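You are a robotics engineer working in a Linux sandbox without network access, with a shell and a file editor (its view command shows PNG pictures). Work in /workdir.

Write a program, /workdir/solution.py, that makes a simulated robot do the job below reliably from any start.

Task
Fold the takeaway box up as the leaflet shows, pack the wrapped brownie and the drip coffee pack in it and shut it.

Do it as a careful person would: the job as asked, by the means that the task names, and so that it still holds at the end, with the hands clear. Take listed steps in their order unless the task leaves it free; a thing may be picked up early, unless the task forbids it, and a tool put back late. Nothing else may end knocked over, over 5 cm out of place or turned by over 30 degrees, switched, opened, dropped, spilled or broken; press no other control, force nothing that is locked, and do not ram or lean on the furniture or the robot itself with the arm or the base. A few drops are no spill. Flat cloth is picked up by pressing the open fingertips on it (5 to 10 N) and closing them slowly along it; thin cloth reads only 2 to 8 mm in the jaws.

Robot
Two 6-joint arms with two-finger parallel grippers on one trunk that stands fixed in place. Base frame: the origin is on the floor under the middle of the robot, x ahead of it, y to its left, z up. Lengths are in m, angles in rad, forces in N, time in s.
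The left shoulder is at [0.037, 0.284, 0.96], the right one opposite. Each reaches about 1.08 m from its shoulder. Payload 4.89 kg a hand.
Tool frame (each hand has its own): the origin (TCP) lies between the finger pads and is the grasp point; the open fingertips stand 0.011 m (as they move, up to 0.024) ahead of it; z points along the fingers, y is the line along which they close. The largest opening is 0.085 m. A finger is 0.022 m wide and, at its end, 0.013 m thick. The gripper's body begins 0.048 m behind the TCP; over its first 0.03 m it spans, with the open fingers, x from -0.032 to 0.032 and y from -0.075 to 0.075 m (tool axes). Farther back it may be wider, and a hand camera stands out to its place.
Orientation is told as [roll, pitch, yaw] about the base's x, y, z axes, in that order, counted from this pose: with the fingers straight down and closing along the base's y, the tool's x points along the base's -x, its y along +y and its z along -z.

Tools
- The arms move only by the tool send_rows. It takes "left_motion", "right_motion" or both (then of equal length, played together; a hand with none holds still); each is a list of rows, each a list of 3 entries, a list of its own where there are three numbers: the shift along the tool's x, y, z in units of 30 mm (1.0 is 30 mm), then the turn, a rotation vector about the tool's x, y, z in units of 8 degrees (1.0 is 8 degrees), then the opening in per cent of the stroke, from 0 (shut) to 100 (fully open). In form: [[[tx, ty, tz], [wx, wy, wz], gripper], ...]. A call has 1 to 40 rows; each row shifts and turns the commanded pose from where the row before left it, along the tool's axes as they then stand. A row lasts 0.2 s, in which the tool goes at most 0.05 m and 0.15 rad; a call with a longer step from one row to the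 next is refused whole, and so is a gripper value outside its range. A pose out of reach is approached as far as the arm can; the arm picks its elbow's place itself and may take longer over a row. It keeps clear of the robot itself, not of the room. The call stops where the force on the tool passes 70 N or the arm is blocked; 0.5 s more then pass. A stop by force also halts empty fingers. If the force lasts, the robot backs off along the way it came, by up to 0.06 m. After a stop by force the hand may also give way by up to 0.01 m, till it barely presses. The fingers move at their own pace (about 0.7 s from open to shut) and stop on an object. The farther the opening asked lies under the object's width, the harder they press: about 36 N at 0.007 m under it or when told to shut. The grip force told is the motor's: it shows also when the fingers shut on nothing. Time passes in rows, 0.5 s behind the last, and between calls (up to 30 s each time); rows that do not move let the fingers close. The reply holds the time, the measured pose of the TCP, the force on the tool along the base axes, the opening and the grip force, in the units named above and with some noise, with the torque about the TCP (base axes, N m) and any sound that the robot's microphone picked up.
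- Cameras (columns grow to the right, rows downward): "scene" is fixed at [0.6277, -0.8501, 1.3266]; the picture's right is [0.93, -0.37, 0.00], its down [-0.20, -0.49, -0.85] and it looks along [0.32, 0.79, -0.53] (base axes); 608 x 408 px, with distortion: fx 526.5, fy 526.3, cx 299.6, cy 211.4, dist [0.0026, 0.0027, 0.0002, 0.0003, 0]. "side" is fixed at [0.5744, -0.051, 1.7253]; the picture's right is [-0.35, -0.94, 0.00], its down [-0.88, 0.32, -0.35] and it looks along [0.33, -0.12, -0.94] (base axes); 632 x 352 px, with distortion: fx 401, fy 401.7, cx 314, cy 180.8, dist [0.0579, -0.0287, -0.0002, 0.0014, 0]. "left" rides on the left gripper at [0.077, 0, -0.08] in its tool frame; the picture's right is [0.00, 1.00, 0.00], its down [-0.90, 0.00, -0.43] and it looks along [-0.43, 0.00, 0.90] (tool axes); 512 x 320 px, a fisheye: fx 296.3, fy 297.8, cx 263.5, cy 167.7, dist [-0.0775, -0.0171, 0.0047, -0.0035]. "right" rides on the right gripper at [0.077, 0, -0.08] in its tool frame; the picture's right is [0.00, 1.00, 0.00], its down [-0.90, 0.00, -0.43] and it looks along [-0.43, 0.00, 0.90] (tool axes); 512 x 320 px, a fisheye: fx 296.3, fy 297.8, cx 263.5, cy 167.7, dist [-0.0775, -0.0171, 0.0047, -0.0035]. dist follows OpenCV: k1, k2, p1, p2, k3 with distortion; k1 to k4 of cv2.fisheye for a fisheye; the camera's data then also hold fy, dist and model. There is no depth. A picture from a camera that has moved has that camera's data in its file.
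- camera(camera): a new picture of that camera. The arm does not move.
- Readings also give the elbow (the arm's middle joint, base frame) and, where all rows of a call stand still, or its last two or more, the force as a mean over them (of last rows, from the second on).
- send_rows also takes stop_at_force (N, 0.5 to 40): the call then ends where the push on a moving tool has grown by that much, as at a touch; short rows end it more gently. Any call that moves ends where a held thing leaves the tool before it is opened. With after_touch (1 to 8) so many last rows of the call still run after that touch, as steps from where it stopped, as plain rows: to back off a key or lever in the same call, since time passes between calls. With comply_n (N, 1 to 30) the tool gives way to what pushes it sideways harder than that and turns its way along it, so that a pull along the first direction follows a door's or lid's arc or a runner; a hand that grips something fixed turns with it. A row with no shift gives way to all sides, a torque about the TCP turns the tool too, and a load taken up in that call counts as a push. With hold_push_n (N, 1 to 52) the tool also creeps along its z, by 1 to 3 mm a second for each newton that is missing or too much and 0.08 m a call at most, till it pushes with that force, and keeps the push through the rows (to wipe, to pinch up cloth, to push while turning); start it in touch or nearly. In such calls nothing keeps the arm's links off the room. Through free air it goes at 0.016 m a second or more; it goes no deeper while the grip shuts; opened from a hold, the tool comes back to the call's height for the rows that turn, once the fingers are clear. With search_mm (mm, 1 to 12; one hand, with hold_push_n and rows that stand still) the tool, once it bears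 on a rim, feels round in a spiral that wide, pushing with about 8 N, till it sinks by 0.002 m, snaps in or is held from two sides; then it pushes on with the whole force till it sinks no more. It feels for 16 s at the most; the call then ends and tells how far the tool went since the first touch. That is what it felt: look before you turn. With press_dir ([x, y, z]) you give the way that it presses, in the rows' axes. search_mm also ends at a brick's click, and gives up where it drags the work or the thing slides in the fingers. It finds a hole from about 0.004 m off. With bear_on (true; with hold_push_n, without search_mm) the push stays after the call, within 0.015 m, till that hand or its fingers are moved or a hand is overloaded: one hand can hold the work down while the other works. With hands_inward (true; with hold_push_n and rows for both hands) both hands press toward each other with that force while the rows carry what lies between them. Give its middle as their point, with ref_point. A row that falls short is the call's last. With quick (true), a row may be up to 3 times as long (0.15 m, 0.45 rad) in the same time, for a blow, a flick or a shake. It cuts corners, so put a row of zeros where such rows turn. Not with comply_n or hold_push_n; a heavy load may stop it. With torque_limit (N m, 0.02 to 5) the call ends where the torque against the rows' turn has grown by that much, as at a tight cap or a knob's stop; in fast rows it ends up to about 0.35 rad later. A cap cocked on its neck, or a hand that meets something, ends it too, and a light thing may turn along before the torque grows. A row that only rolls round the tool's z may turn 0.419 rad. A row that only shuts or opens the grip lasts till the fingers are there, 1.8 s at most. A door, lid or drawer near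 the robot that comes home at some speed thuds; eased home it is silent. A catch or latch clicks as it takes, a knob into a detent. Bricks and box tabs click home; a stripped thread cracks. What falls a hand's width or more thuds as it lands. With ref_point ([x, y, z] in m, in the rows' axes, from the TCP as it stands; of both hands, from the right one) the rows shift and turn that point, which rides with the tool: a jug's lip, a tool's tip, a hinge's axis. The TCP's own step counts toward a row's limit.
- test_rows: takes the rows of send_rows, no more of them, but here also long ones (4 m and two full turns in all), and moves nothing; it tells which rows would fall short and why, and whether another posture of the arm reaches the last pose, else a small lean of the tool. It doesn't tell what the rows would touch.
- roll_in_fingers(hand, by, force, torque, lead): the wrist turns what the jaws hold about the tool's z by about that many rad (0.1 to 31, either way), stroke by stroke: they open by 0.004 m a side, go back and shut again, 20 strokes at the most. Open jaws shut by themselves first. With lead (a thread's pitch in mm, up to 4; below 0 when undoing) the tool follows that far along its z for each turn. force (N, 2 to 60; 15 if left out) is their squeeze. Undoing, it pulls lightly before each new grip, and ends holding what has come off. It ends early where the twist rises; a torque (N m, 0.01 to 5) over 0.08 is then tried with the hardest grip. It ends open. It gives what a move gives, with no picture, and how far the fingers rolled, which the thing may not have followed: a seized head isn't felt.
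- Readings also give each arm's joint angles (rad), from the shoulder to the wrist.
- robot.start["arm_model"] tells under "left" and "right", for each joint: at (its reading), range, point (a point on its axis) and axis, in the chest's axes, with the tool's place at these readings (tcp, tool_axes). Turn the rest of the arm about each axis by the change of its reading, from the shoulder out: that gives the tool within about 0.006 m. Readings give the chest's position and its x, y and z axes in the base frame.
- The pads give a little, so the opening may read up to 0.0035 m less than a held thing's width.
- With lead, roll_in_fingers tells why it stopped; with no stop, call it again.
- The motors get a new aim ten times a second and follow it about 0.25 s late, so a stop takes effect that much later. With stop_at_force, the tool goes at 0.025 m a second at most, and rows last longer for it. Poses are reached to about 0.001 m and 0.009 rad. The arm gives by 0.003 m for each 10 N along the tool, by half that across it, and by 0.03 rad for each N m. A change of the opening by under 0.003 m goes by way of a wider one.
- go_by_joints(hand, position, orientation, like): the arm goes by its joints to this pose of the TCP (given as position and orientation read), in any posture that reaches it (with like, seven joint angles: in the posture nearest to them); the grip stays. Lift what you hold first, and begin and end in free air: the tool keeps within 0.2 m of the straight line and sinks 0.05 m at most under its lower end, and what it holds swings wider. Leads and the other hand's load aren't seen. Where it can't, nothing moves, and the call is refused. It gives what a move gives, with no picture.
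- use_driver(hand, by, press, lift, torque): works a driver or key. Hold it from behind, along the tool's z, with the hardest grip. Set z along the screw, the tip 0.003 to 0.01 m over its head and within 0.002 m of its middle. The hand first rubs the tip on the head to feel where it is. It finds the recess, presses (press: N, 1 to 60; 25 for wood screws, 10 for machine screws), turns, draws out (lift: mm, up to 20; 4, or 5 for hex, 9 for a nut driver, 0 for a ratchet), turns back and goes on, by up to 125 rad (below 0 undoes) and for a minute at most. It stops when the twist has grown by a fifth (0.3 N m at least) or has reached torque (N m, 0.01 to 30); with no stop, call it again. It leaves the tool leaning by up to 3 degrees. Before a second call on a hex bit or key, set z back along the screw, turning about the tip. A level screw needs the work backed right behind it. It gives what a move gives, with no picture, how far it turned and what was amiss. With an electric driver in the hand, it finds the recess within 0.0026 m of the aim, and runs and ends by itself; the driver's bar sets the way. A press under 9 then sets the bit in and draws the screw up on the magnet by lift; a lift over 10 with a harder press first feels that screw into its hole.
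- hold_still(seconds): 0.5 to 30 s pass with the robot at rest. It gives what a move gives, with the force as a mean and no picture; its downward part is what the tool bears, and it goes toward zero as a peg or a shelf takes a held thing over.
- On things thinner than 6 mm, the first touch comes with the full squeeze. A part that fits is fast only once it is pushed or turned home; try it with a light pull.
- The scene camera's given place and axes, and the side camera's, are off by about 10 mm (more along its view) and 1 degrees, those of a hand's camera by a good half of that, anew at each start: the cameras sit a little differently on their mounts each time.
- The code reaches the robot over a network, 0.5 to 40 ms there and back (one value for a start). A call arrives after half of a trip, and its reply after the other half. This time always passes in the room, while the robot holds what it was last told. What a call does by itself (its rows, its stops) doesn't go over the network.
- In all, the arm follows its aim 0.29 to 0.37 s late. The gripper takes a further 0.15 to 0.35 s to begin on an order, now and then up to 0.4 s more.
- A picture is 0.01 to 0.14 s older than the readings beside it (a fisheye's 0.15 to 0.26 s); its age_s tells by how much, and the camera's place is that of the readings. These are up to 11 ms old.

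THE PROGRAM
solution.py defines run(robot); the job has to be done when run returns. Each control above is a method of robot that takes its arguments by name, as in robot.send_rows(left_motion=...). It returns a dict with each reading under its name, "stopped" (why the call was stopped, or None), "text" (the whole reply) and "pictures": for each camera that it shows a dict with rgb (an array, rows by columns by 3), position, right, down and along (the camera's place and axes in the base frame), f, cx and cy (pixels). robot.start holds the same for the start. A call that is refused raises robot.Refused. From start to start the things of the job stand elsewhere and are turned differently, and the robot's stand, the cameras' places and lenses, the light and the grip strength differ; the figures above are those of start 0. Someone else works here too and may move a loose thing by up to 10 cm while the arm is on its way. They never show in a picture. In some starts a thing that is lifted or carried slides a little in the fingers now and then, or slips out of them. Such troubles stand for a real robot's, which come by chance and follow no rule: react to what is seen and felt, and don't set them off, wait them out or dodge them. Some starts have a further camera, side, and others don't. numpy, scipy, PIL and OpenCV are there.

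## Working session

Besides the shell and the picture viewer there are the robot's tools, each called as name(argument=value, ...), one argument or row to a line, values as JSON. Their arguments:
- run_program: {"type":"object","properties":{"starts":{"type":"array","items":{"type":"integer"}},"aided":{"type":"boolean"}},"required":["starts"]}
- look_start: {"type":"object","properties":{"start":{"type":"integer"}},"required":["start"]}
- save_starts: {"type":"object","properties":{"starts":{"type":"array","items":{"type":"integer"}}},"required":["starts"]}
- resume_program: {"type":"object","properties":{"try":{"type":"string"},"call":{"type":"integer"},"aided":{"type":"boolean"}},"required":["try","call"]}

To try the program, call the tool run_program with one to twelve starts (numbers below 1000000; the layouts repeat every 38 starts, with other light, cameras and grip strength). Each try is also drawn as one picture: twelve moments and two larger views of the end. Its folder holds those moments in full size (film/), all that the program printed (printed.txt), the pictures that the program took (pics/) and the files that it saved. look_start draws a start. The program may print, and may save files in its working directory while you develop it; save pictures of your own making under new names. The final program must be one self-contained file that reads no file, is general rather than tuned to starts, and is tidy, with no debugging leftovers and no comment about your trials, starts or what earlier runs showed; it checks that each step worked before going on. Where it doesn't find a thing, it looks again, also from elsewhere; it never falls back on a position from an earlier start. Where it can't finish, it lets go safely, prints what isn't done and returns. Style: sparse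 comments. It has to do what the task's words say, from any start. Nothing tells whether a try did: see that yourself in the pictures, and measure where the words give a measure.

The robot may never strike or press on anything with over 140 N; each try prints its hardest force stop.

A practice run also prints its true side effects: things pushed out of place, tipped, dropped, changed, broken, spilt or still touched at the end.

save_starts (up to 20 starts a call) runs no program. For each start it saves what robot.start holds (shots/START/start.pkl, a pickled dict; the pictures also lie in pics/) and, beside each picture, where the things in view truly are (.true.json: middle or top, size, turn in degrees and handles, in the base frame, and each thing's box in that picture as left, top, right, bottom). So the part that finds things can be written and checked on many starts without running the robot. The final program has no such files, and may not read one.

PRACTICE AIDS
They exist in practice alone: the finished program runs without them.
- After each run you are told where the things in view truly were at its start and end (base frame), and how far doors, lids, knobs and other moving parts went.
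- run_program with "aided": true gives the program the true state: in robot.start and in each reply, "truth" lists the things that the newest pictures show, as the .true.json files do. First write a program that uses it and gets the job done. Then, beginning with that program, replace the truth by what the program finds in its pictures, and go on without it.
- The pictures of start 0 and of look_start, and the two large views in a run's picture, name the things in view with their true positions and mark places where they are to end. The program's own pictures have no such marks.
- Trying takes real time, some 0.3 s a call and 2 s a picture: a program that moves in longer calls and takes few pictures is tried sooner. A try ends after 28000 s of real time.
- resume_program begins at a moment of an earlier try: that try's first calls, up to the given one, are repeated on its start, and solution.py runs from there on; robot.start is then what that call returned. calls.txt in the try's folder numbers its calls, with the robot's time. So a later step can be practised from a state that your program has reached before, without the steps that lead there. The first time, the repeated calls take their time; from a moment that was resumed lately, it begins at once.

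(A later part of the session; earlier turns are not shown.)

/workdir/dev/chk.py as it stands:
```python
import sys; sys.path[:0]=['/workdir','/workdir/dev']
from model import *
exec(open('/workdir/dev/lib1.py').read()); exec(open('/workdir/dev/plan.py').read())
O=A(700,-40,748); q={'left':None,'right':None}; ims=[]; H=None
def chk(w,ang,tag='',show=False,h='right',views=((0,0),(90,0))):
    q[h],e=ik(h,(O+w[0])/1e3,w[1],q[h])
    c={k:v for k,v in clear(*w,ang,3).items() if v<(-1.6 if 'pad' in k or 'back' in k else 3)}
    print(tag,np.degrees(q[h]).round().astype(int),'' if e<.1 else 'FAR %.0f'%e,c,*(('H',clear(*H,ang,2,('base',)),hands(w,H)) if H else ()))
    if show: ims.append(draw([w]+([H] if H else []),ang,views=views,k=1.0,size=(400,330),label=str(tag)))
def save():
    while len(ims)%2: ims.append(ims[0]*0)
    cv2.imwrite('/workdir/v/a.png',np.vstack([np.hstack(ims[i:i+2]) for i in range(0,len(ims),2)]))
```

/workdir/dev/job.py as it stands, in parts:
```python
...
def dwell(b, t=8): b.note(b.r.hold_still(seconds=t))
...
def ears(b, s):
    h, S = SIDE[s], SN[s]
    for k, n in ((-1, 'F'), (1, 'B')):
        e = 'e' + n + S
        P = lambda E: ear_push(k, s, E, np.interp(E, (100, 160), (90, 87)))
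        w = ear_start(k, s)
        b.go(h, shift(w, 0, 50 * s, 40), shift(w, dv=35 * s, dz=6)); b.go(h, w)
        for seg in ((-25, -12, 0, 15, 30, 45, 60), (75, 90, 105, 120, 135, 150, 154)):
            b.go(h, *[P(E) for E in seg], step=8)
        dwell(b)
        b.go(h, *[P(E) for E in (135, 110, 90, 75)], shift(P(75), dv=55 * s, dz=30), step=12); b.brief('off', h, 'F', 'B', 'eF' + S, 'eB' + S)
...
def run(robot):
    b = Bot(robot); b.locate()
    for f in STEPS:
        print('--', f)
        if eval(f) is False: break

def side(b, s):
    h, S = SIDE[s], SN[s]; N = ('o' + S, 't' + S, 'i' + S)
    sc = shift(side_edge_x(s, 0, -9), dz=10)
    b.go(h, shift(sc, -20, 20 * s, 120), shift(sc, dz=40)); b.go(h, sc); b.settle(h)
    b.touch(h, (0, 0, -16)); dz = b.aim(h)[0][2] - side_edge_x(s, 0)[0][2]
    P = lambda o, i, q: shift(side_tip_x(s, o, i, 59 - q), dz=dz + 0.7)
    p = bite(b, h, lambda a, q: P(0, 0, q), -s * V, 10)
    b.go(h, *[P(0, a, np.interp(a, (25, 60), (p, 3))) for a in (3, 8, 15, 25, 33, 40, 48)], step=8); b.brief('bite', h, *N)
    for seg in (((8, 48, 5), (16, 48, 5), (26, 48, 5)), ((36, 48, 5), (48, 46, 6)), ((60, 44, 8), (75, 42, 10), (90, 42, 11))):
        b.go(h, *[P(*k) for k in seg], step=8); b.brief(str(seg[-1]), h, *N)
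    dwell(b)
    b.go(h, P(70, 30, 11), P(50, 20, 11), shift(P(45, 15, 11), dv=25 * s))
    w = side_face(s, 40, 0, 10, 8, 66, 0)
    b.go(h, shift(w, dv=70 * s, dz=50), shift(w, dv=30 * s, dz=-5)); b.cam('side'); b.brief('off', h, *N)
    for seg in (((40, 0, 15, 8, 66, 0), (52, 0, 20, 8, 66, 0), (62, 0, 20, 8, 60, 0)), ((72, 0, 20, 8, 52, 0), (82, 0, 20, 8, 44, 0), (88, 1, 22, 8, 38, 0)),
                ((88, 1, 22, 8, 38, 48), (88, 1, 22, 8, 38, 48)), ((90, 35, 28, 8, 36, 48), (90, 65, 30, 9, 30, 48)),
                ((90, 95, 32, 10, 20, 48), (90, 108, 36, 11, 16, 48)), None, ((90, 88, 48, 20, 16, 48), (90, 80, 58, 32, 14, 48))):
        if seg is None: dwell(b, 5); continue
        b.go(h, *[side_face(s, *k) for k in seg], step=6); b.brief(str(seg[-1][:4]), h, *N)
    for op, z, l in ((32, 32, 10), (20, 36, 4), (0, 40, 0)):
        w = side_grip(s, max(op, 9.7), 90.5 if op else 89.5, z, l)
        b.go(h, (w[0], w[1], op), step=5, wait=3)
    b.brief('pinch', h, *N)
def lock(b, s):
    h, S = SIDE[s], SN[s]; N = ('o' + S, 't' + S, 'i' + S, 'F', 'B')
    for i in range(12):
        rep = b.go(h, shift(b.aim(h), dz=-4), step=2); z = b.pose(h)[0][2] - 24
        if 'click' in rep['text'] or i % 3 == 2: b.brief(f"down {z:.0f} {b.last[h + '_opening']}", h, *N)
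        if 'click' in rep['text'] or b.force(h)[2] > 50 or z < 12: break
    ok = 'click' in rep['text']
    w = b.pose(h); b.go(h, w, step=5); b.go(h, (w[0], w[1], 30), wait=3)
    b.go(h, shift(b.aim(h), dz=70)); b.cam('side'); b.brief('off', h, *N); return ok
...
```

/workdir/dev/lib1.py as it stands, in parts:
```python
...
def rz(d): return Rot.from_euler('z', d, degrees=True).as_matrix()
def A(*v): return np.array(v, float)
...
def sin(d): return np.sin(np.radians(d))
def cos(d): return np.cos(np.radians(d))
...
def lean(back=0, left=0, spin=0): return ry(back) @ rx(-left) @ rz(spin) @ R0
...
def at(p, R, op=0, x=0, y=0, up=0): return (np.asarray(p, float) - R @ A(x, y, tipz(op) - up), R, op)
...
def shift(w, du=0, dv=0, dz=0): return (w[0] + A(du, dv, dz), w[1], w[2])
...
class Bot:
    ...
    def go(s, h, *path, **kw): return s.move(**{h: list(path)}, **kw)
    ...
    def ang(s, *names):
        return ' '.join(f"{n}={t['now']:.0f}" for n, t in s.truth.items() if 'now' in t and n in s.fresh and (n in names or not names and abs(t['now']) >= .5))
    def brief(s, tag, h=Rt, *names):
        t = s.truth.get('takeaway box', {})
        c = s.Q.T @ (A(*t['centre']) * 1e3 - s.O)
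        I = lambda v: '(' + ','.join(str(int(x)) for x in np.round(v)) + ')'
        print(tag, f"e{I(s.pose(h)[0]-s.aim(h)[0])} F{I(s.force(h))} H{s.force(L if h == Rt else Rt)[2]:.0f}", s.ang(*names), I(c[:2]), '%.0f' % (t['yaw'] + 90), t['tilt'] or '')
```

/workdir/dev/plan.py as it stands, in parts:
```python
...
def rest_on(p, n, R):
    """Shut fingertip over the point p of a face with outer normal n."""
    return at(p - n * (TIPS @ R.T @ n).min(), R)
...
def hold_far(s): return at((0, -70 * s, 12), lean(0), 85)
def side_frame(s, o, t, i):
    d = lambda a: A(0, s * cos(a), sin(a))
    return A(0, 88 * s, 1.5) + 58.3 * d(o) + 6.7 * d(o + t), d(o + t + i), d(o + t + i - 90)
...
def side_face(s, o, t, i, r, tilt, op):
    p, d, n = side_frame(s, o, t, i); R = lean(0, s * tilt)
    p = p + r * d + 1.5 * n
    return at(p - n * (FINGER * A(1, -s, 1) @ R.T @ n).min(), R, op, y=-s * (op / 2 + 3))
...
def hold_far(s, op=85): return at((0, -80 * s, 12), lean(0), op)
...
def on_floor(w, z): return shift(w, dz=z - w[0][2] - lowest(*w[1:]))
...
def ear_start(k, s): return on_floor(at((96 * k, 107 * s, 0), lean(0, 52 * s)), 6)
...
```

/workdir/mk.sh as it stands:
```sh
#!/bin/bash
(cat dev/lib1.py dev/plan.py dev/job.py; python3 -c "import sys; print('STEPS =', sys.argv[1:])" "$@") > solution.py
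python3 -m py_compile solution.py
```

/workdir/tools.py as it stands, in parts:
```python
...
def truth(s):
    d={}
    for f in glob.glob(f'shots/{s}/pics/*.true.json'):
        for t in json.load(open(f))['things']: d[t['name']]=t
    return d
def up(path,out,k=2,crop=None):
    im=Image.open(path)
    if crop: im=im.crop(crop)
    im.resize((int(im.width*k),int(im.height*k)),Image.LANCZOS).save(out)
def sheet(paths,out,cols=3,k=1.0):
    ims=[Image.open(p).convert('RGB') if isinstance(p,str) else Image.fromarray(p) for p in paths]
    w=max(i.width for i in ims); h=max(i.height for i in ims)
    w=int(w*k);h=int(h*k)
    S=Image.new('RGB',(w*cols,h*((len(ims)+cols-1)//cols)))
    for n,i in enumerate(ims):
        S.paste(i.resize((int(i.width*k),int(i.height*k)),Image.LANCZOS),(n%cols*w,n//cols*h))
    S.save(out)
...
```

```bash
cd /workdir; cat >> dev/plan.py <<'EOF'
def ear_push(k, s, E, W=90):
    """k: +1 back wall, -1 front wall; s: +1 left, -1 right."""
    h, n = A(k * cos(W), 0, sin(W)), A(-k * sin(W), 0, cos(W))
    e = max(E, -4); end = lambda E: 40 * A(-k * sin(E), s * cos(E), 0)
    d, m = cos(e) * s * V + sin(e) * n, sin(e) * s * V - cos(e) * n
    R = rz(-k * s * np.interp(E, (-30, 0, 60), (4, 12, 0))) @ lean(-k * np.interp(E, (60, 130), (0, 6)), s * np.interp(E, (-20, 0, 60, 130), (53, 51, 44, 28)))
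    w = rest_on(A(44 * k, 85 * s, 1.5) + 10 * h + np.interp(E, (0, 90), (30, 27)) * d + 1.5 * m + end(E) - end(e), m, R)
    return on_floor(w, np.interp(E, (50, 110), (6, 13)))
EOF
cat > /tmp/c.py <<'EOF'
exec(open('/workdir/dev/chk.py').read())
s=1; H=hold_far(1); base=dict(F=86,B=86,lid=-44,eFL=-40,eFR=90,eBL=-44,eBR=90)
chk(ear_start(1,s),base,'old',False,'left')
w=ear_push(1,s,-50); w=shift(w,du=9)
for dv in (30,15,0): chk(shift(w,dv=dv),base,dv,False,'left')
for E in (-50,-44,-30,-12,0,30):
    chk(ear_push(1,s,E),{**base,'eBL':max(E,-44)},E,E in(-44,0),'left',views=((0,0),(0,90)))
save()
EOF
python3 /tmp/c.py
python3 - <<'EOF'
s=open('/workdir/dev/job.py').read()
s=s.replace("w = ear_start(k, s)\n","w = shift(ear_push(k, s, -50), du=9 * k)\n").replace("for seg in ((-25, -12, 0, 15, 30, 45, 60), (75, 90, 105, 120, 135, 150, 154)):\n            b.go(h, *[P(E) for E in seg], step=8)","for seg in ((-50, -38, -25, -12, 0, 15, 30, 45, 60), (75, 90, 105, 120, 135, 150, 154)):\n            b.go(h, *[P(E) for E in seg], step=8); b.brief(str(seg[-1]), h, n, e)")
open('/workdir/dev/job.py','w').write(s)
EOF
./mk.sh 'left_ears(b)' 'nudge(b,1)' 'side(b,1)' 'lock(b,1)' 'swap(b)' 'side(b,-1)' 'lock(b,-1)' 'park(b)'
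```

```text
old [  1  56  77 135  38   1]  {'wL:cpl-': -4.5} H {} (129.6, 'fol+')
30 [ -1  57  75 125  37  -9]  {} H {} (149.1, 'fol+')
15 [  0  57  74 126  37  -7]  {} H {} (136.3, 'fol+')
0 [  1  58  74 128  37  -5]  {'wL:cpl-': -7.1} H {} (124.0, 'fol+')
-50 [  1  57  76 129  37  -5]  {'eBL:fol-': 2.5, 'wL:cpl-': -7.4} H {} (119.0, 'fol+')
-44 [  1  56  77 129  37  -5]  {'eBL:pad+': -1.7, 'eBL:pad-': -2.2, 'wL:cpl-': -5.1} H {} (120.1, 'fol+')
-30 [  0  55  79 129  37  -6]  {'eBL:pad-': -2.1, 'wL:cpl-': 1.8} H {} (121.5, 'fol+')
-12 [  0  55  77 121  39 -14]  {} H {} (121.6, 'fol+')
0 [  1  55  76 117  40 -18]  {} H {} (121.3, 'fol+')
30 [  1  51  85 130  43  -7]  {} H {} (117.8, 'fol+')
```

resume_program(
  try="043_start2",
  call=79,
  aided=true,
)

```text
start 2: the program ran to its end; ended at 392 s after 108 calls; force stops 0; side effects: takeaway box left side is still touched; takeaway box left inner is still touched; picture: runs/052_start2/film.png
truly, at the start (base frame, m): takeaway box middle [0.75, -0.04, 0.749], turned -90.0 degrees; wrapped brownie middle [0.855, 0.251, 0.756], turned 109.0 degrees; takeaway box inside top [0.754, -0.04, 0.751], turned -90.0 degrees; drip coffee pack middle [0.904, -0.25, 0.756], turned -167.0 degrees; takeaway box left inner wall middle [0.75, 0.141, 0.749], turned to -0.0 degrees (shut 90.0, open 0.0); takeaway box left wall top middle [0.75, 0.11, 0.749], turned to -0.0 degrees (shut 90.0, open 0.0); takeaway box left front ear middle [0.679, 0.064, 0.749], turned to -0.0 degrees (shut 90.0, open 0.0); takeaway box right inner wall middle [0.75, -0.221, 0.749], turned to -0.0 degrees (shut 90.0, open 0.0); takeaway box left outer wall middle [0.75, 0.078, 0.749], turned to 0.0 degrees (shut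 90.0, open 0.0); takeaway box right front ear middle [0.679, -0.144, 0.749], turned to -0.0 degrees (shut 90.0, open 0.0); takeaway box right wall top middle [0.75, -0.19, 0.749], turned to -0.0 degrees (shut 90.0, open 0.0); takeaway box right outer wall middle [0.75, -0.158, 0.749], turned to 0.0 degrees (shut 90.0, open 0.0); takeaway box left back ear middle [0.821, 0.064, 0.749], turned to 0.0 degrees (shut 90.0, open 0.0); takeaway box right back ear middle [0.821, -0.144, 0.749], turned to 0.0 degrees (shut 90.0, open 0.0); takeaway box front wall middle [0.677, -0.04, 0.749], turned to 0.0 degrees (shut 90.0, open 0.0); takeaway box left lid wing middle [0.894, 0.058, 0.749], turned to 0.0 degrees (shut 90.0, open 0.0)
truly, at the end (base frame, m): takeaway box middle [0.699, -0.042, 0.75], turned -88.0 degrees; wrapped brownie middle [0.855, 0.251, 0.756], turned 109.0 degrees; takeaway box inside top [0.703, -0.042, 0.752], turned -88.0 degrees; drip coffee pack middle [0.904, -0.25, 0.756], turned -167.0 degrees; takeaway box left inner wall middle [0.696, 0.04, 0.779], turned to 91.3 degrees (shut 90.0, open 0.0); takeaway box left outer wall middle [0.696, 0.047, 0.779], turned to 90.0 degrees (shut 90.0, open 0.0); takeaway box left wall top middle [0.696, 0.044, 0.808], turned to 89.3 degrees (shut 90.0, open 0.0); takeaway box left back ear middle [0.721, 0.045, 0.776], turned to 89.4 degrees (shut 90.0, open 0.0); takeaway box left front ear middle [0.672, 0.043, 0.776], turned to 89.4 degrees (shut 90.0, open 0.0); takeaway box right inner wall middle [0.703, -0.139, 0.818], turned to 38.0 degrees (shut 90.0, open 0.0); takeaway box right lid wing middle [0.774, -0.136, 0.84], turned to 0.0 degrees (shut 90.0, open 0.0); takeaway box right wall top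 middle [0.704, -0.164, 0.801], turned to 58.1 degrees (shut 90.0, open 0.0); takeaway box left lid wing middle [0.767, 0.059, 0.838], turned to 1.2 degrees (shut 90.0, open 0.0); takeaway box back wall middle [0.743, -0.04, 0.779], turned to 91.0 degrees (shut 90.0, open 0.0); takeaway box front wall middle [0.656, -0.043, 0.779], turned to 91.2 degrees (shut 90.0, open 0.0); takeaway box right back ear middle [0.727, -0.126, 0.778], turned to 89.0 degrees (shut 90.0, open 0.0)
truly, parts that move: takeaway box left inner wall turns from 90 (shut) to 0 (open) degrees: -0 at the start, -0 to 96.1 on the way, 91.3 at the end; takeaway box left wall top turns from 90 (shut) to 0 (open) degrees: -0 at the start, -0 to 89.6 on the way, 89.3 at the end; takeaway box left front ear turns from 90 (shut) to 0 (open) degrees: -0 at the start, -39 to 153.5 on the way, 89.4 at the end; takeaway box right inner wall turns from 90 (shut) to 0 (open) degrees: -0 at the start, -0 to 68.1 on the way, 38 at the end; takeaway box left outer wall turns from 90 (shut) to 0 (open) degrees: 0 at the start, 0 to 90.5 on the way, 90 at the end; takeaway box right front ear turns from 90 (shut) to 0 (open) degrees: -0 at the start, -0 to 94.3 on the way, 89.2 at the end; takeaway box right wall top turns from 90 (shut) to 0 (open) degrees: -0 at the start, -0 to 99.5 on the way, 58.1 at the end; takeaway box right outer wall turns from 90 (shut) to 0 (open) degrees: 0 at the start, -0.1 to 90.5 on the way, 88.1 at the end
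 F(-1,1,0) H34 eFL=91 B=84 F=85 (0,0) 2 
60 e(-1,1,0) F(1,0,-1) H35 eBL=61 B=91 (0,0) 2 
154 e(-1,1,-1) F(0,1,1) H33 eBL=152 B=86 (0,0) 2 
off e(-1,0,1) F(0,0,0) H34 eBL=90 B=83 F=85 (0,0) 2 
-- nudge(b,1)
off e(1,0,0) F(0,-1,-1) H33 eBL=90 B=93 F=93 eBR=92 lid=-43 eFR=94 (0,0) 2 
-- side(b,1)
   bite 6 15.8
bite e(2,2,2) F(0,5,3) H33 oL=-0 tL=14 iL=34 (1,-1) 2 
(26, 48, 5) e(0,0,0) F(0,1,-1) H34 oL=24 tL=14 iL=37 (1,-1) 2 
(48, 46, 6) e(1,-1,0) F(1,1,1) H34 oL=45 tL=13 iL=38 (1,-1) 2 
(90, 42, 11) e(0,1,-1) F(1,0,0) H33 oL=78 tL=13 iL=47 (1,-1) 2 
off e(2,0,0) F(0,0,0) H35 oL=44 tL=1 iL=25 (1,-1) 2 
(62, 0, 20, 8) e(-1,0,-1) F(0,1,-1) H34 oL=60 tL=1 iL=25 (1,-1) 2 
(88, 1, 22, 8) e(1,1,0) F(-1,0,1) H34 oL=86 tL=2 iL=26 (1,-1) 2 
(88, 1, 22, 8) e(0,0,0) F(1,0,1) H34 oL=87 tL=3 iL=28 (1,-1) 2 
(90, 65, 30, 9) e(-1,2,3) F(0,3,6) H33 oL=90 tL=32 iL=40 (1,-1) 2 
(90, 108, 36, 11) e(0,0,1) F(1,-1,5) H35 oL=87 tL=84 iL=52 (1,-1) 2 
(90, 80, 58, 32) e(-1,0,0) F(0,0,1) H35 oL=87 tL=88 iL=47 (0,-1) 2 
pinch e(1,-1,-1) F(1,-5,0) H35 oL=89 tL=80 iL=89 (1,0) 2 
-- lock(b,1)
down 39 0.0132 e(1,-1,11) F(-6,-2,22) H34 oL=89 tL=79 B=91 F=91 iL=91 (1,0) 2 
down 39 0.0132 e(1,-1,23) F(-9,1,45) H32 oL=90 tL=75 B=91 F=91 iL=94 (1,0) 2 
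   > heard: click
down 26 0.0095 e(3,0,18) F(-3,4,35) H33 oL=90 tL=89 B=91 F=91 iL=92 (1,0) 2 
off e(1,-1,-1) F(0,-1,1) H35 oL=90 tL=88 B=91 F=91 iL=91 (1,0) 2 
-- swap(b)
grip e(0,0,0) F(0,1,11) H-1 oL=90 eBL=89 eFL=89 tR=1 tL=89 B=91 F=91 iL=92 wL=1 lid=-44 (-1,-2) 2 
0.0093
-- side(b,-1)
   bite 6 11.9
bite e(1,0,0) F(0,-2,1) H12 iR=20 tR=26 oR=1 (1,2) 2 
(26, 48, 5) e(0,0,0) F(0,-1,0) H13 iR=19 tR=28 oR=25 (1,2) 2 
(48, 46, 6) e(0,0,-1) F(0,0,1) H12 iR=18 tR=28 oR=46 (1,1) 2 
(90, 42, 11) e(0,-1,1) F(1,-1,0) H12 iR=14 tR=22 oR=90 (1,1) 2 
off e(-2,0,1) F(1,0,0) H11 iR=7 tR=12 oR=50 (1,1) 2 
(62, 0, 20, 8) e(1,0,-1) F(-1,0,0) H13 iR=7 tR=12 oR=60 (1,0) 2 
(88, 1, 22, 8) e(1,0,0) F(0,-1,0) H12 iR=7 tR=12 oR=88 (1,0) 2 
(88, 1, 22, 8) e(0,0,0) F(0,-1,1) H12 iR=8 tR=15 oR=88 (1,0) 2 
(90, 65, 30, 9) e(1,-2,2) F(-1,-2,5) H13 iR=14 tR=54 oR=90 (1,0) 2 
(90, 108, 36, 11) e(0,1,4) F(1,0,8) H11 iR=19 tR=99 oR=90 (1,0) 2 
(90, 80, 58, 32) e(1,1,1) F(1,0,2) H11 iR=30 tR=99 oR=90 (1,0) 2 
pinch e(1,1,0) F(-1,4,0) H11 iR=66 tR=96 oR=89 (1,-1) 2 
-- lock(b,-1)
down 39 0.0159 e(1,1,11) F(-3,2,23) H12 iR=66 tR=96 oR=89 (1,-1) 2 
down 39 0.0159 e(1,1,23) F(-12,-1,48) H10 iR=66 tR=95 oR=89 (1,-1) 2 
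off e(0,0,0) F(0,0,1) H14 iR=38 tR=58 B=91 F=91 (1,-1) 2 1
```

```bash
cd /workdir; python3 - <<'EOF'
s=open('/workdir/dev/job.py').read()
s=s.replace("for op, z, l in ((32, 32, 10), (20, 36, 4), (0, 40, 0)):","for op, z, l in ((38, 25, 7), (28, 19, 3), (18, 17, 0), (0, 17, 0)):")
s=s.replace("b.go(h, (w[0], w[1], op), step=5, wait=3)\n    b.brief('pinch', h, *N)","b.go(h, (w[0], w[1], op), step=5, wait=3); b.brief(f\"op {b.last[h + '_opening']}\", h, *N)")
s=s.replace("b.go(h, *[side_face(s, *k) for k in seg], step=6); b.brief(str(seg[-1][:4]), h, *N)","b.go(h, *[side_face(s, *k) for k in seg], step=6)\n        if seg[-1][1] > 70: b.brief(str(seg[-1][:4]), h, *N)")
s=s.replace("b.go(h, *[P(*k) for k in seg], step=8); b.brief(str(seg[-1]), h, *N)\n    dwell(b)","b.go(h, *[P(*k) for k in seg], step=8)\n    dwell(b); b.brief('up', h, *N)")
s=s.replace("or z < 12: break","or z < 7: break").replace("print('--', f)","print('--', f, b.last['clock'])")
s=s.replace("b.go(h, *[P(E) for E in seg], step=8); b.brief(str(seg[-1]), h, n, e)","b.go(h, *[P(E) for E in seg], step=8)")
open('/workdir/dev/job.py','w').write(s)
EOF
sed -n 100,112p runs/052_start2/calls.txt; head -12 runs/052_start2/printed.txt
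```

```text
100 226.0 s hold_still
101 228.8 s send_rows
102 232.2 s send_rows
103 234.5 s send_rows
104 235.7 s send_rows
105 239.1 s send_rows
106 242.5 s send_rows
107 245.1 s send_rows
108 249.6 s send_rows
109 250.6 s send_rows
110 251.4 s send_rows
111 253.2 s send_rows
112 254.6 s send_rows
-- left_ears(b)
swap e(0,1,0) F(0,-1,1) H-1 tL=1 B=84 F=86 eBR=92 lid=-45 eFR=94 (-2,1) 2 
60 e(0,0,0) F(0,1,-1) H34 eFL=60 F=93 (0,0) 2 
154 e(1,-1,0) F(0,1,0) H34 eFL=154 F=87 (0,0) 2 
off e(0,0,-1) F(-1,1,0) H34 eFL=91 B=84 F=85 (0,0) 2 
60 e(-1,1,0) F(1,0,-1) H35 eBL=61 B=91 (0,0) 2 
154 e(-1,1,-1) F(0,1,1) H33 eBL=152 B=86 (0,0) 2 
off e(-1,0,1) F(0,0,0) H34 eBL=90 B=83 F=85 (0,0) 2 
-- nudge(b,1)
off e(1,0,0) F(0,-1,-1) H33 eBL=90 B=93 F=93 eBR=92 lid=-43 eFR=94 (0,0) 2 
-- side(b,1)
   bite 6 15.8
```

```bash
cd /workdir; ./mk.sh 'side(b,1)' 'lock(b,1)' 'swap(b)' 'side(b,-1)' 'lock(b,-1)' 'park(b)'
```

```text
(no output)
```

resume_program(
  try="052_start2",
  call=106,
  aided=true,
)

```text
start 2: the program ran to its end; ended at 312 s after 37 calls; force stops 0; side effects: takeaway box is still touched; takeaway box right side is still touched; picture: runs/053_start2/film.png
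truly, at the start (base frame, m): takeaway box middle [0.75, -0.04, 0.749], turned -90.0 degrees; wrapped brownie middle [0.855, 0.251, 0.756], turned 109.0 degrees; takeaway box inside top [0.754, -0.04, 0.751], turned -90.0 degrees; drip coffee pack middle [0.904, -0.25, 0.756], turned -167.0 degrees; takeaway box left inner wall middle [0.75, 0.141, 0.749], turned to -0.0 degrees (shut 90.0, open 0.0); takeaway box left wall top middle [0.75, 0.11, 0.749], turned to -0.0 degrees (shut 90.0, open 0.0); takeaway box left front ear middle [0.679, 0.064, 0.749], turned to -0.0 degrees (shut 90.0, open 0.0); takeaway box right inner wall middle [0.75, -0.221, 0.749], turned to -0.0 degrees (shut 90.0, open 0.0); takeaway box left outer wall middle [0.75, 0.078, 0.749], turned to 0.0 degrees (shut 90.0, open 0.0); takeaway box right front ear middle [0.679, -0.144, 0.749], turned to -0.0 degrees (shut 90.0, open 0.0); takeaway box right wall top middle [0.75, -0.19, 0.749], turned to -0.0 degrees (shut 90.0, open 0.0); takeaway box right outer wall middle [0.75, -0.158, 0.749], turned to 0.0 degrees (shut 90.0, open 0.0); takeaway box left back ear middle [0.821, 0.064, 0.749], turned to 0.0 degrees (shut 90.0, open 0.0); takeaway box right back ear middle [0.821, -0.144, 0.749], turned to 0.0 degrees (shut 90.0, open 0.0); takeaway box front wall middle [0.677, -0.04, 0.749], turned to 0.0 degrees (shut 90.0, open 0.0); takeaway box left lid wing middle [0.894, 0.058, 0.749], turned to 0.0 degrees (shut 90.0, open 0.0)
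truly, at the end (base frame, m): takeaway box middle [0.7, -0.046, 0.749], turned -87.0 degrees; wrapped brownie middle [0.855, 0.252, 0.756], turned 109.0 degrees; takeaway box inside top [0.704, -0.045, 0.751], turned -87.0 degrees; drip coffee pack middle [0.904, -0.249, 0.756], turned -167.0 degrees; takeaway box right back ear middle [0.727, -0.129, 0.776], turned to 91.8 degrees (shut 90.0, open 0.0); takeaway box right front ear middle [0.68, -0.13, 0.776], turned to 94.2 degrees (shut 90.0, open 0.0); takeaway box right outer wall middle [0.705, -0.163, 0.749], turned to -0.1 degrees (shut 90.0, open 0.0); takeaway box left lid wing middle [0.761, 0.055, 0.84], turned to 4.4 degrees (shut 90.0, open 0.0); takeaway box left back ear middle [0.719, 0.042, 0.776], turned to 85.6 degrees (shut 90.0, open 0.0); takeaway box right wall top middle [0.707, -0.195, 0.749], turned to 0.7 degrees (shut 90.0, open 0.0); takeaway box left front ear middle [0.671, 0.042, 0.776], turned to 77.2 degrees (shut 90.0, open 0.0); takeaway box back wall middle [0.742, -0.044, 0.779], turned to 93.2 degrees (shut 90.0, open 0.0); takeaway box front wall middle [0.657, -0.048, 0.778], turned to 93.2 degrees (shut 90.0, open 0.0); takeaway box left outer wall middle [0.694, 0.072, 0.75], turned to 0.2 degrees (shut 90.0, open 0.0); takeaway box right lid wing middle [0.772, -0.14, 0.839], turned to 0.1 degrees (shut 90.0, open 0.0); takeaway box right inner wall middle [0.709, -0.227, 0.75], turned to 0.0 degrees (shut 90.0, open 0.0)
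truly, parts that move: takeaway box left inner wall turns from 90 (shut) to 0 (open) degrees: -0 at the start, -0 to 41.2 on the way, 15.5 at the end; takeaway box left wall top turns from 90 (shut) to 0 (open) degrees: -0 at the start, -1.1 to 7.4 on the way, -1.1 at the end; takeaway box left front ear turns from 90 (shut) to 0 (open) degrees: -0 at the start, -39 to 133.8 on the way, 77.2 at the end; takeaway box right inner wall turns from 90 (shut) to 0 (open) degrees: -0 at the start, -0 to -0 on the way, 0 at the end; takeaway box left outer wall turns from 90 (shut) to 0 (open) degrees: 0 at the start, -0.1 to 0.2 on the way, 0.2 at the end; takeaway box right front ear turns from 90 (shut) to 0 (open) degrees: -0 at the start, -0 to 94.3 on the way, 94.2 at the end; takeaway box right wall top turns from 90 (shut) to 0 (open) degrees: -0 at the start, -0 to 0.7 on the way, 0.7 at the end; takeaway box right outer wall turns from 90 (shut) to 0 (open) degrees: 0 at the start, -0.1 to 0.2 on the way, -0.1 at the end
-- side(b,1) 242.3
   bite 6 16.1
bite e(3,1,4) F(-2,9,8) H35 iL=41 tL=7 oL=-0 (1,0) 3 
up e(1,0,0) F(0,-1,0) H36  (1,0) 3 
off e(0,-1,1) F(-1,0,1) H36 iL=16 tL=-1 oL=0 (0,1) 3 
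(90, 108, 36, 11) e(-1,0,-1) F(0,-1,0) H35 iL=16 tL=-1 oL=0 (0,1) 3 
(90, 80, 58, 32) e(0,0,0) F(0,0,0) H35 iL=16 tL=-1 oL=0 (0,1) 3 
op 0.0379 e(0,0,0) F(0,-1,1) H35 tL=-1 oL=0 (0,1) 3 
op 0.0278 e(0,0,1) F(0,0,0) H35 tL=-1 oL=0 (0,1) 3 
op 0.0181 e(0,0,0) F(0,1,0) H35 iL=16 tL=-1 oL=0 (0,1) 3 
op 0.0033 e(0,1,-1) F(-3,1,0) H35 iL=16 tL=-1 oL=0 (0,1) 3 
-- lock(b,1) 299.3
down 16 0.0033 e(1,0,11) F(-8,5,22) H33 B=93 F=93 iL=16 tL=-1 oL=0 (0,1) 3 
down 10 0.0033 e(2,0,18) F(-6,5,34) H34 B=93 F=93 iL=16 tL=-1 oL=0 (1,1) 3 
off e(2,1,-1) F(0,0,0) H37 B=93 F=93 oL=0 (1,1) 3
```

```bash
cd /workdir; python3 - <<'EOF'
s=open('/workdir/dev/plan.py').read()
a=s.rindex("return on_floor(w, np.interp(E, (50, 110), (6, 13)))")
s=s[:a]+"return on_floor(w, np.interp(E, (-50, -5, 30, 60, 100, 120, 150), (10, 5.5, 8, 13, 19, 19, 13)))\n"
s+='''def side_flat(s, o, i, lap=14):
    p, d, n = side_frame(s, o, 0, i)
    p = p + 59 * d + 1.5 * n + A(0, s * lap * np.tan(np.radians(max(o + i - 90, 0))), -lap)
    return at(p, lean(0, 0, -90 * s), x=-11)
'''
open('/workdir/dev/plan.py','w').write(s)
s=open('/workdir/dev/job.py').read()
s=s.replace("for seg in ((-50, -38, -25, -12, 0, 15, 30, 45, 60), (75, 90, 105, 120, 135, 150, 154)):\n            b.go(h, *[P(E) for E in seg], step=8)",
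"for seg in ((-50, -38, -25), (-12, 0), (15, 30), (45, 60), (75, 88), (105,), (120, 135, 150, 154)):\n            b.go(h, *[P(E) for E in seg], step=8); print(seg[-1], b.ang(n, e), end='; ')")
a=s.index("    b.go(h, *[P(0, a, np.interp"); e=s.index("    w = side_face(s, 40, 0, 10, 8, 66, 0)")
s=s[:a]+'''    b.go(h, *[P(0, a, np.interp(a, (25, 60), (p, 3))) for a in (3, 8, 15, 25, 33, 40, 48, 54)], step=8); b.brief('bite', h, *N)
    F = lambda o, i: side_flat(s, o, i)
    b.go(h, P(0, 40, 1), P(0, 25, -4), shift(F(0, 16), dv=10 * s)); b.brief('rest', h, *N)
    for seg in (((0, 16), (2, 22), (8, 28), (18, 34)), ((30, 40), (48, 42)), ((60, 42), (75, 40), (92, 38))):
        b.go(h, *[F(*k) for k in seg], step=8); b.brief(str(seg[-1]), h, *N)
    dwell(b)
    b.go(h, F(70, 30), F(50, 20), shift(F(45, 15), dv=25 * s))
'''+s[e:]
open('/workdir/dev/job.py','w').write(s)
EOF
./mk.sh 'left_ears(b)' 'nudge(b,1)' 'side(b,1)' 'lock(b,1)' 'swap(b)' 'side(b,-1)' 'lock(b,-1)' 'park(b)'
```

```text
(no output)
```

resume_program(
  try="043_start2",
  call=79,
  aided=true,
)

```text
start 2: the program ran to its end; ended at 408 s after 117 calls; force stops 0; side effects: takeaway box left side is still touched; takeaway box left inner is still touched; picture: runs/054_start2/film.png
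truly, at the start (base frame, m): takeaway box middle [0.75, -0.04, 0.749], turned -90.0 degrees; wrapped brownie middle [0.855, 0.251, 0.756], turned 109.0 degrees; takeaway box inside top [0.754, -0.04, 0.751], turned -90.0 degrees; drip coffee pack middle [0.904, -0.25, 0.756], turned -167.0 degrees; takeaway box left inner wall middle [0.75, 0.141, 0.749], turned to -0.0 degrees (shut 90.0, open 0.0); takeaway box left wall top middle [0.75, 0.11, 0.749], turned to -0.0 degrees (shut 90.0, open 0.0); takeaway box left front ear middle [0.679, 0.064, 0.749], turned to -0.0 degrees (shut 90.0, open 0.0); takeaway box right inner wall middle [0.75, -0.221, 0.749], turned to -0.0 degrees (shut 90.0, open 0.0); takeaway box left outer wall middle [0.75, 0.078, 0.749], turned to 0.0 degrees (shut 90.0, open 0.0); takeaway box right front ear middle [0.679, -0.144, 0.749], turned to -0.0 degrees (shut 90.0, open 0.0); takeaway box right wall top middle [0.75, -0.19, 0.749], turned to -0.0 degrees (shut 90.0, open 0.0); takeaway box right outer wall middle [0.75, -0.158, 0.749], turned to 0.0 degrees (shut 90.0, open 0.0); takeaway box left back ear middle [0.821, 0.064, 0.749], turned to 0.0 degrees (shut 90.0, open 0.0); takeaway box right back ear middle [0.821, -0.144, 0.749], turned to 0.0 degrees (shut 90.0, open 0.0); takeaway box front wall middle [0.677, -0.04, 0.749], turned to 0.0 degrees (shut 90.0, open 0.0); takeaway box left lid wing middle [0.894, 0.058, 0.749], turned to 0.0 degrees (shut 90.0, open 0.0)
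truly, at the end (base frame, m): takeaway box middle [0.698, -0.04, 0.75], turned -88.0 degrees; wrapped brownie middle [0.855, 0.251, 0.756], turned 109.0 degrees; takeaway box inside top [0.702, -0.04, 0.751], turned -88.0 degrees; drip coffee pack middle [0.904, -0.25, 0.756], turned -167.0 degrees; takeaway box left inner wall middle [0.695, 0.041, 0.78], turned to 96.6 degrees (shut 90.0, open 0.0); takeaway box left outer wall middle [0.695, 0.048, 0.779], turned to 90.0 degrees (shut 90.0, open 0.0); takeaway box left wall top middle [0.695, 0.044, 0.808], turned to 83.9 degrees (shut 90.0, open 0.0); takeaway box left back ear middle [0.72, 0.046, 0.776], turned to 89.4 degrees (shut 90.0, open 0.0); takeaway box left front ear middle [0.67, 0.044, 0.776], turned to 89.4 degrees (shut 90.0, open 0.0); takeaway box left lid wing middle [0.766, 0.06, 0.838], turned to 1.2 degrees (shut 90.0, open 0.0); takeaway box back wall middle [0.741, -0.039, 0.779], turned to 91.0 degrees (shut 90.0, open 0.0); takeaway box front wall middle [0.655, -0.042, 0.778], turned to 91.2 degrees (shut 90.0, open 0.0); takeaway box lid middle [0.77, -0.038, 0.839], turned to -44.0 degrees (shut 90.0, open 0.0); takeaway box right lid wing middle [0.773, -0.135, 0.839], turned to 0.0 degrees (shut 90.0, open 0.0); takeaway box right wall top middle [0.701, -0.125, 0.809], turned to 81.7 degrees (shut 90.0, open 0.0); takeaway box right outer wall middle [0.701, -0.129, 0.779], turned to 89.6 degrees (shut 90.0, open 0.0)
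truly, parts that move: takeaway box left inner wall turns from 90 (shut) to 0 (open) degrees: -0 at the start, -0 to 108.8 on the way, 96.6 at the end; takeaway box left wall top turns from 90 (shut) to 0 (open) degrees: -0 at the start, -0.1 to 98.2 on the way, 83.9 at the end; takeaway box left front ear turns from 90 (shut) to 0 (open) degrees: -0 at the start, -39 to 154.9 on the way, 89.4 at the end; takeaway box right inner wall turns from 90 (shut) to 0 (open) degrees: -0 at the start, -0 to 110 on the way, 97.5 at the end; takeaway box left outer wall turns from 90 (shut) to 0 (open) degrees: 0 at the start, -0.1 to 90.5 on the way, 90 at the end; takeaway box right front ear turns from 90 (shut) to 0 (open) degrees: -0 at the start, -0 to 94.3 on the way, 89.4 at the end; takeaway box right wall top turns from 90 (shut) to 0 (open) degrees: -0 at the start, -0 to 99 on the way, 81.7 at the end; takeaway box right outer wall turns from 90 (shut) to 0 (open) degrees: 0 at the start, -0.1 to 90.5 on the way, 89.6 at the end
4 F=84 (0,0) 2 
-25 eBL=-23 B=85; 0 eBL=-0 B=85; 30 eBL=29 B=86; 60 eBL=59 B=89; 88 eBL=86 B=89; 105 eBL=102 B=90; 154 eBL=154 B=85; off e(0,0,1) F(1,0,1) H34 eBL=91 B=82 F=84 (0,0) 2 
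-- nudge(b,1) 236.9
off e(-1,-1,1) F(0,0,0) H34 eBL=91 B=93 F=93 eBR=92 lid=-43 eFR=94 (0,0) 2 
-- side(b,1) 253.3
   bite 3.5 13.5
bite e(1,1,3) F(1,5,4) H34 oL=-0 tL=12 iL=41 (0,-1) 2 
rest e(0,0,0) F(0,0,0) H34 oL=0 tL=-0 iL=16 (0,-1) 2 
(18, 34) e(-1,-1,1) F(-1,1,0) H34 oL=13 tL=9 iL=32 (0,-1) 2 
(48, 42) e(0,-1,1) F(0,2,0) H33 oL=40 tL=13 iL=44 (0,-1) 2 
(92, 38) e(0,0,1) F(1,1,0) H34 oL=84 tL=11 iL=40 (0,-1) 2 
off e(0,0,-1) F(0,0,1) H34 oL=47 tL=1 iL=22 (0,0) 2 
(90, 108, 36, 11) e(0,-1,8) F(0,-2,15) H34 oL=90 tL=69 iL=44 (0,0) 2 
(90, 80, 58, 32) e(0,0,0) F(0,-1,1) H36 oL=88 tL=97 iL=35 (0,0) 2 
op 0.0377 e(1,0,0) F(-1,-1,1) H35 oL=88 tL=98 iL=38 (0,0) 2 
op 0.0281 e(1,0,0) F(1,-1,1) H35 oL=89 tL=98 iL=56 (0,0) 2 
   (false loss) stopped in row 4 (left hand): the 
op 0.018 e(0,0,0) F(0,0,1) H36 oL=89 tL=74 iL=97 (0,0) 2 
op 0.0094 e(-1,0,0) F(3,-2,0) H36 oL=90 tL=71 iL=109 (0,0) 2 
-- lock(b,1) 314.9
down 17 0.0094 e(-1,0,12) F(-8,3,25) H34 oL=90 tL=72 B=91 F=91 iL=108 (0,0) 2 
   > heard: click
down 14 0.0094 e(0,0,17) F(-9,7,37) H34 oL=90 tL=82 B=91 F=91 iL=99 (0,0) 2 
off e(1,1,1) F(0,1,0) H35 oL=90 tL=83 B=91 F=91 iL=96 (0,0) 2 
-- swap(b) 325.3
grip e(0,0,0) F(-3,2,14) H0 oL=90 eBL=89 eFL=89 tR=1 tL=83 B=91 F=91 iL=97 wL=1 lid=-44 (-2,-1) 2 
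0.0093
-- side(b,-1) 336.4
   bite 6 10.1
bite e(0,0,0) F(0,-1,1) H12 iR=33 tR=17 oR=3 (1,2) 2 
rest e(-1,1,-1) F(0,0,0) H13 iR=13 tR=4 oR=-0 (1,2) 2 
(18, 34) e(0,0,-1) F(0,-1,0) H12 iR=27 tR=13 oR=12 (1,2) 2 
(48, 42) e(1,0,0) F(0,-1,1) H12 iR=31 tR=16 oR=43 (1,1) 2 
(92, 38) e(1,0,1) F(0,-1,0) H14 iR=25 tR=14 oR=90 (1,1) 2 
off e(-1,0,1) F(0,0,0) H12 iR=14 tR=5 oR=51 (1,1) 2 
(90, 108, 36, 11) e(0,1,3) F(-1,1,6) H11 iR=27 tR=99 oR=90 (1,1) 2 
(90, 80, 58, 32) e(-1,-1,1) F(-1,0,2) H11 iR=35 tR=99 oR=90 (1,0) 2 
op 0.038 e(0,0,1) F(1,1,-1) H12 iR=37 tR=98 oR=90 (1,0) 2 
op 0.0287 e(0,0,0) F(-1,1,0) H11 iR=56 tR=98 oR=90 (1,0) 2 
op 0.0201 e(1,0,2) F(1,3,4) H9 iR=79 tR=86 oR=89 (1,-1) 2 
op 0.0091 e(1,-1,2) F(-1,-3,8) H11 iR=110 tR=70 oR=90 (1,0) 2 
-- lock(b,-1) 398.2
   > heard: click
down 16 0.0097 e(1,-1,8) F(-2,-1,18) H12 iR=99 tR=82 oR=90 (1,0) 2 
off e(0,0,-1) F(0,0,-1) H11 iR=98 tR=82 oR=90 (1,0) 2 
-- park(b) 405.5
end e(1,0,2) F(0,0,0) H13 oL=90 eBL=89 eFL=89 tR=82 tL=84 oR=90 B=91 F=91 iL=97 wL=1 lid=-44 (1,0) 2
```

```bash
cd /workdir; ls v | head -80; grep -n "405.5\|408\." runs/054_start2/calls.txt; tail -3 runs/054_start2/calls.txt; ls runs/054_start2/pics; python3 -c "
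from tools import *
t=truth(2)
for k,v in t.items():
    if 'goal' in k or 'inside' in k or 'brownie' in k or 'coffee' in k or k=='takeaway box' or 'lid' in k or 'flap' in k: print(v)
"
```

```text
a.png
b.png
192:192 405.5 s send_rows
193:193 405.5 s camera
194 407.6 s send_rows
195 407.6 s camera
196 407.6 s camera
116_side.json
116_side.png
167_side.json
167_side.png
190_side.json
190_side.png
216_side.json
216_side.png
234_side.json
234_side.png
236_scene.json
236_scene.png
237_right.json
237_right.png
{'name': 'takeaway box', 'centre': [0.75, -0.04, 0.749], 'size': [0.176, 0.088, 0.003], 'yaw': -90.0, 'tilt': 0, 'foot_top_z': [0.748, 0.751], 'box': [56, 166, 147, 219]}
{'name': 'wrapped brownie', 'centre': [0.855, 0.251, 0.756], 'size': [0.075, 0.046, 0.017], 'yaw': 109.0, 'tilt': 0, 'foot_top_z': [0.748, 0.765], 'box': [247, 232, 301, 268]}
{'name': 'takeaway box inside', 'top': [0.754, -0.04, 0.751], 'size': [0.132, 0.061], 'yaw': -90.0}
{'name': 'drip coffee pack', 'centre': [0.904, -0.25, 0.756], 'size': [0.095, 0.048, 0.016], 'yaw': -167.0, 'tilt': 0, 'foot_top_z': [0.748, 0.764], 'box': [33, 227, 69, 272]}
{'name': 'takeaway box left lid wing', 'centre': [0.894, 0.058, 0.749], 'handles': [[0.902, 0.078, 0.749]], 'moves': 'turns', 'axis': [1.0, 0.0, 0.0], 'pivot': [0.893, 0.037, 0.749], 'now': 0.0, 'shut_open': [90.0, 0.0], 'box': [171, 256, 182, 273]}
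```

```bash
cd /workdir; python3 -c "
from tools import *
up('start0/pics/000_scene.png','v/a.png',4,(370,40,608,290))
sheet(['runs/054_start2/pics/236_scene.png','runs/054_start2/pics/237_right.png','runs/054_start2/pics/234_side.png'],'v/b.png',2,1.3)
"
```

```text
(no output)
```

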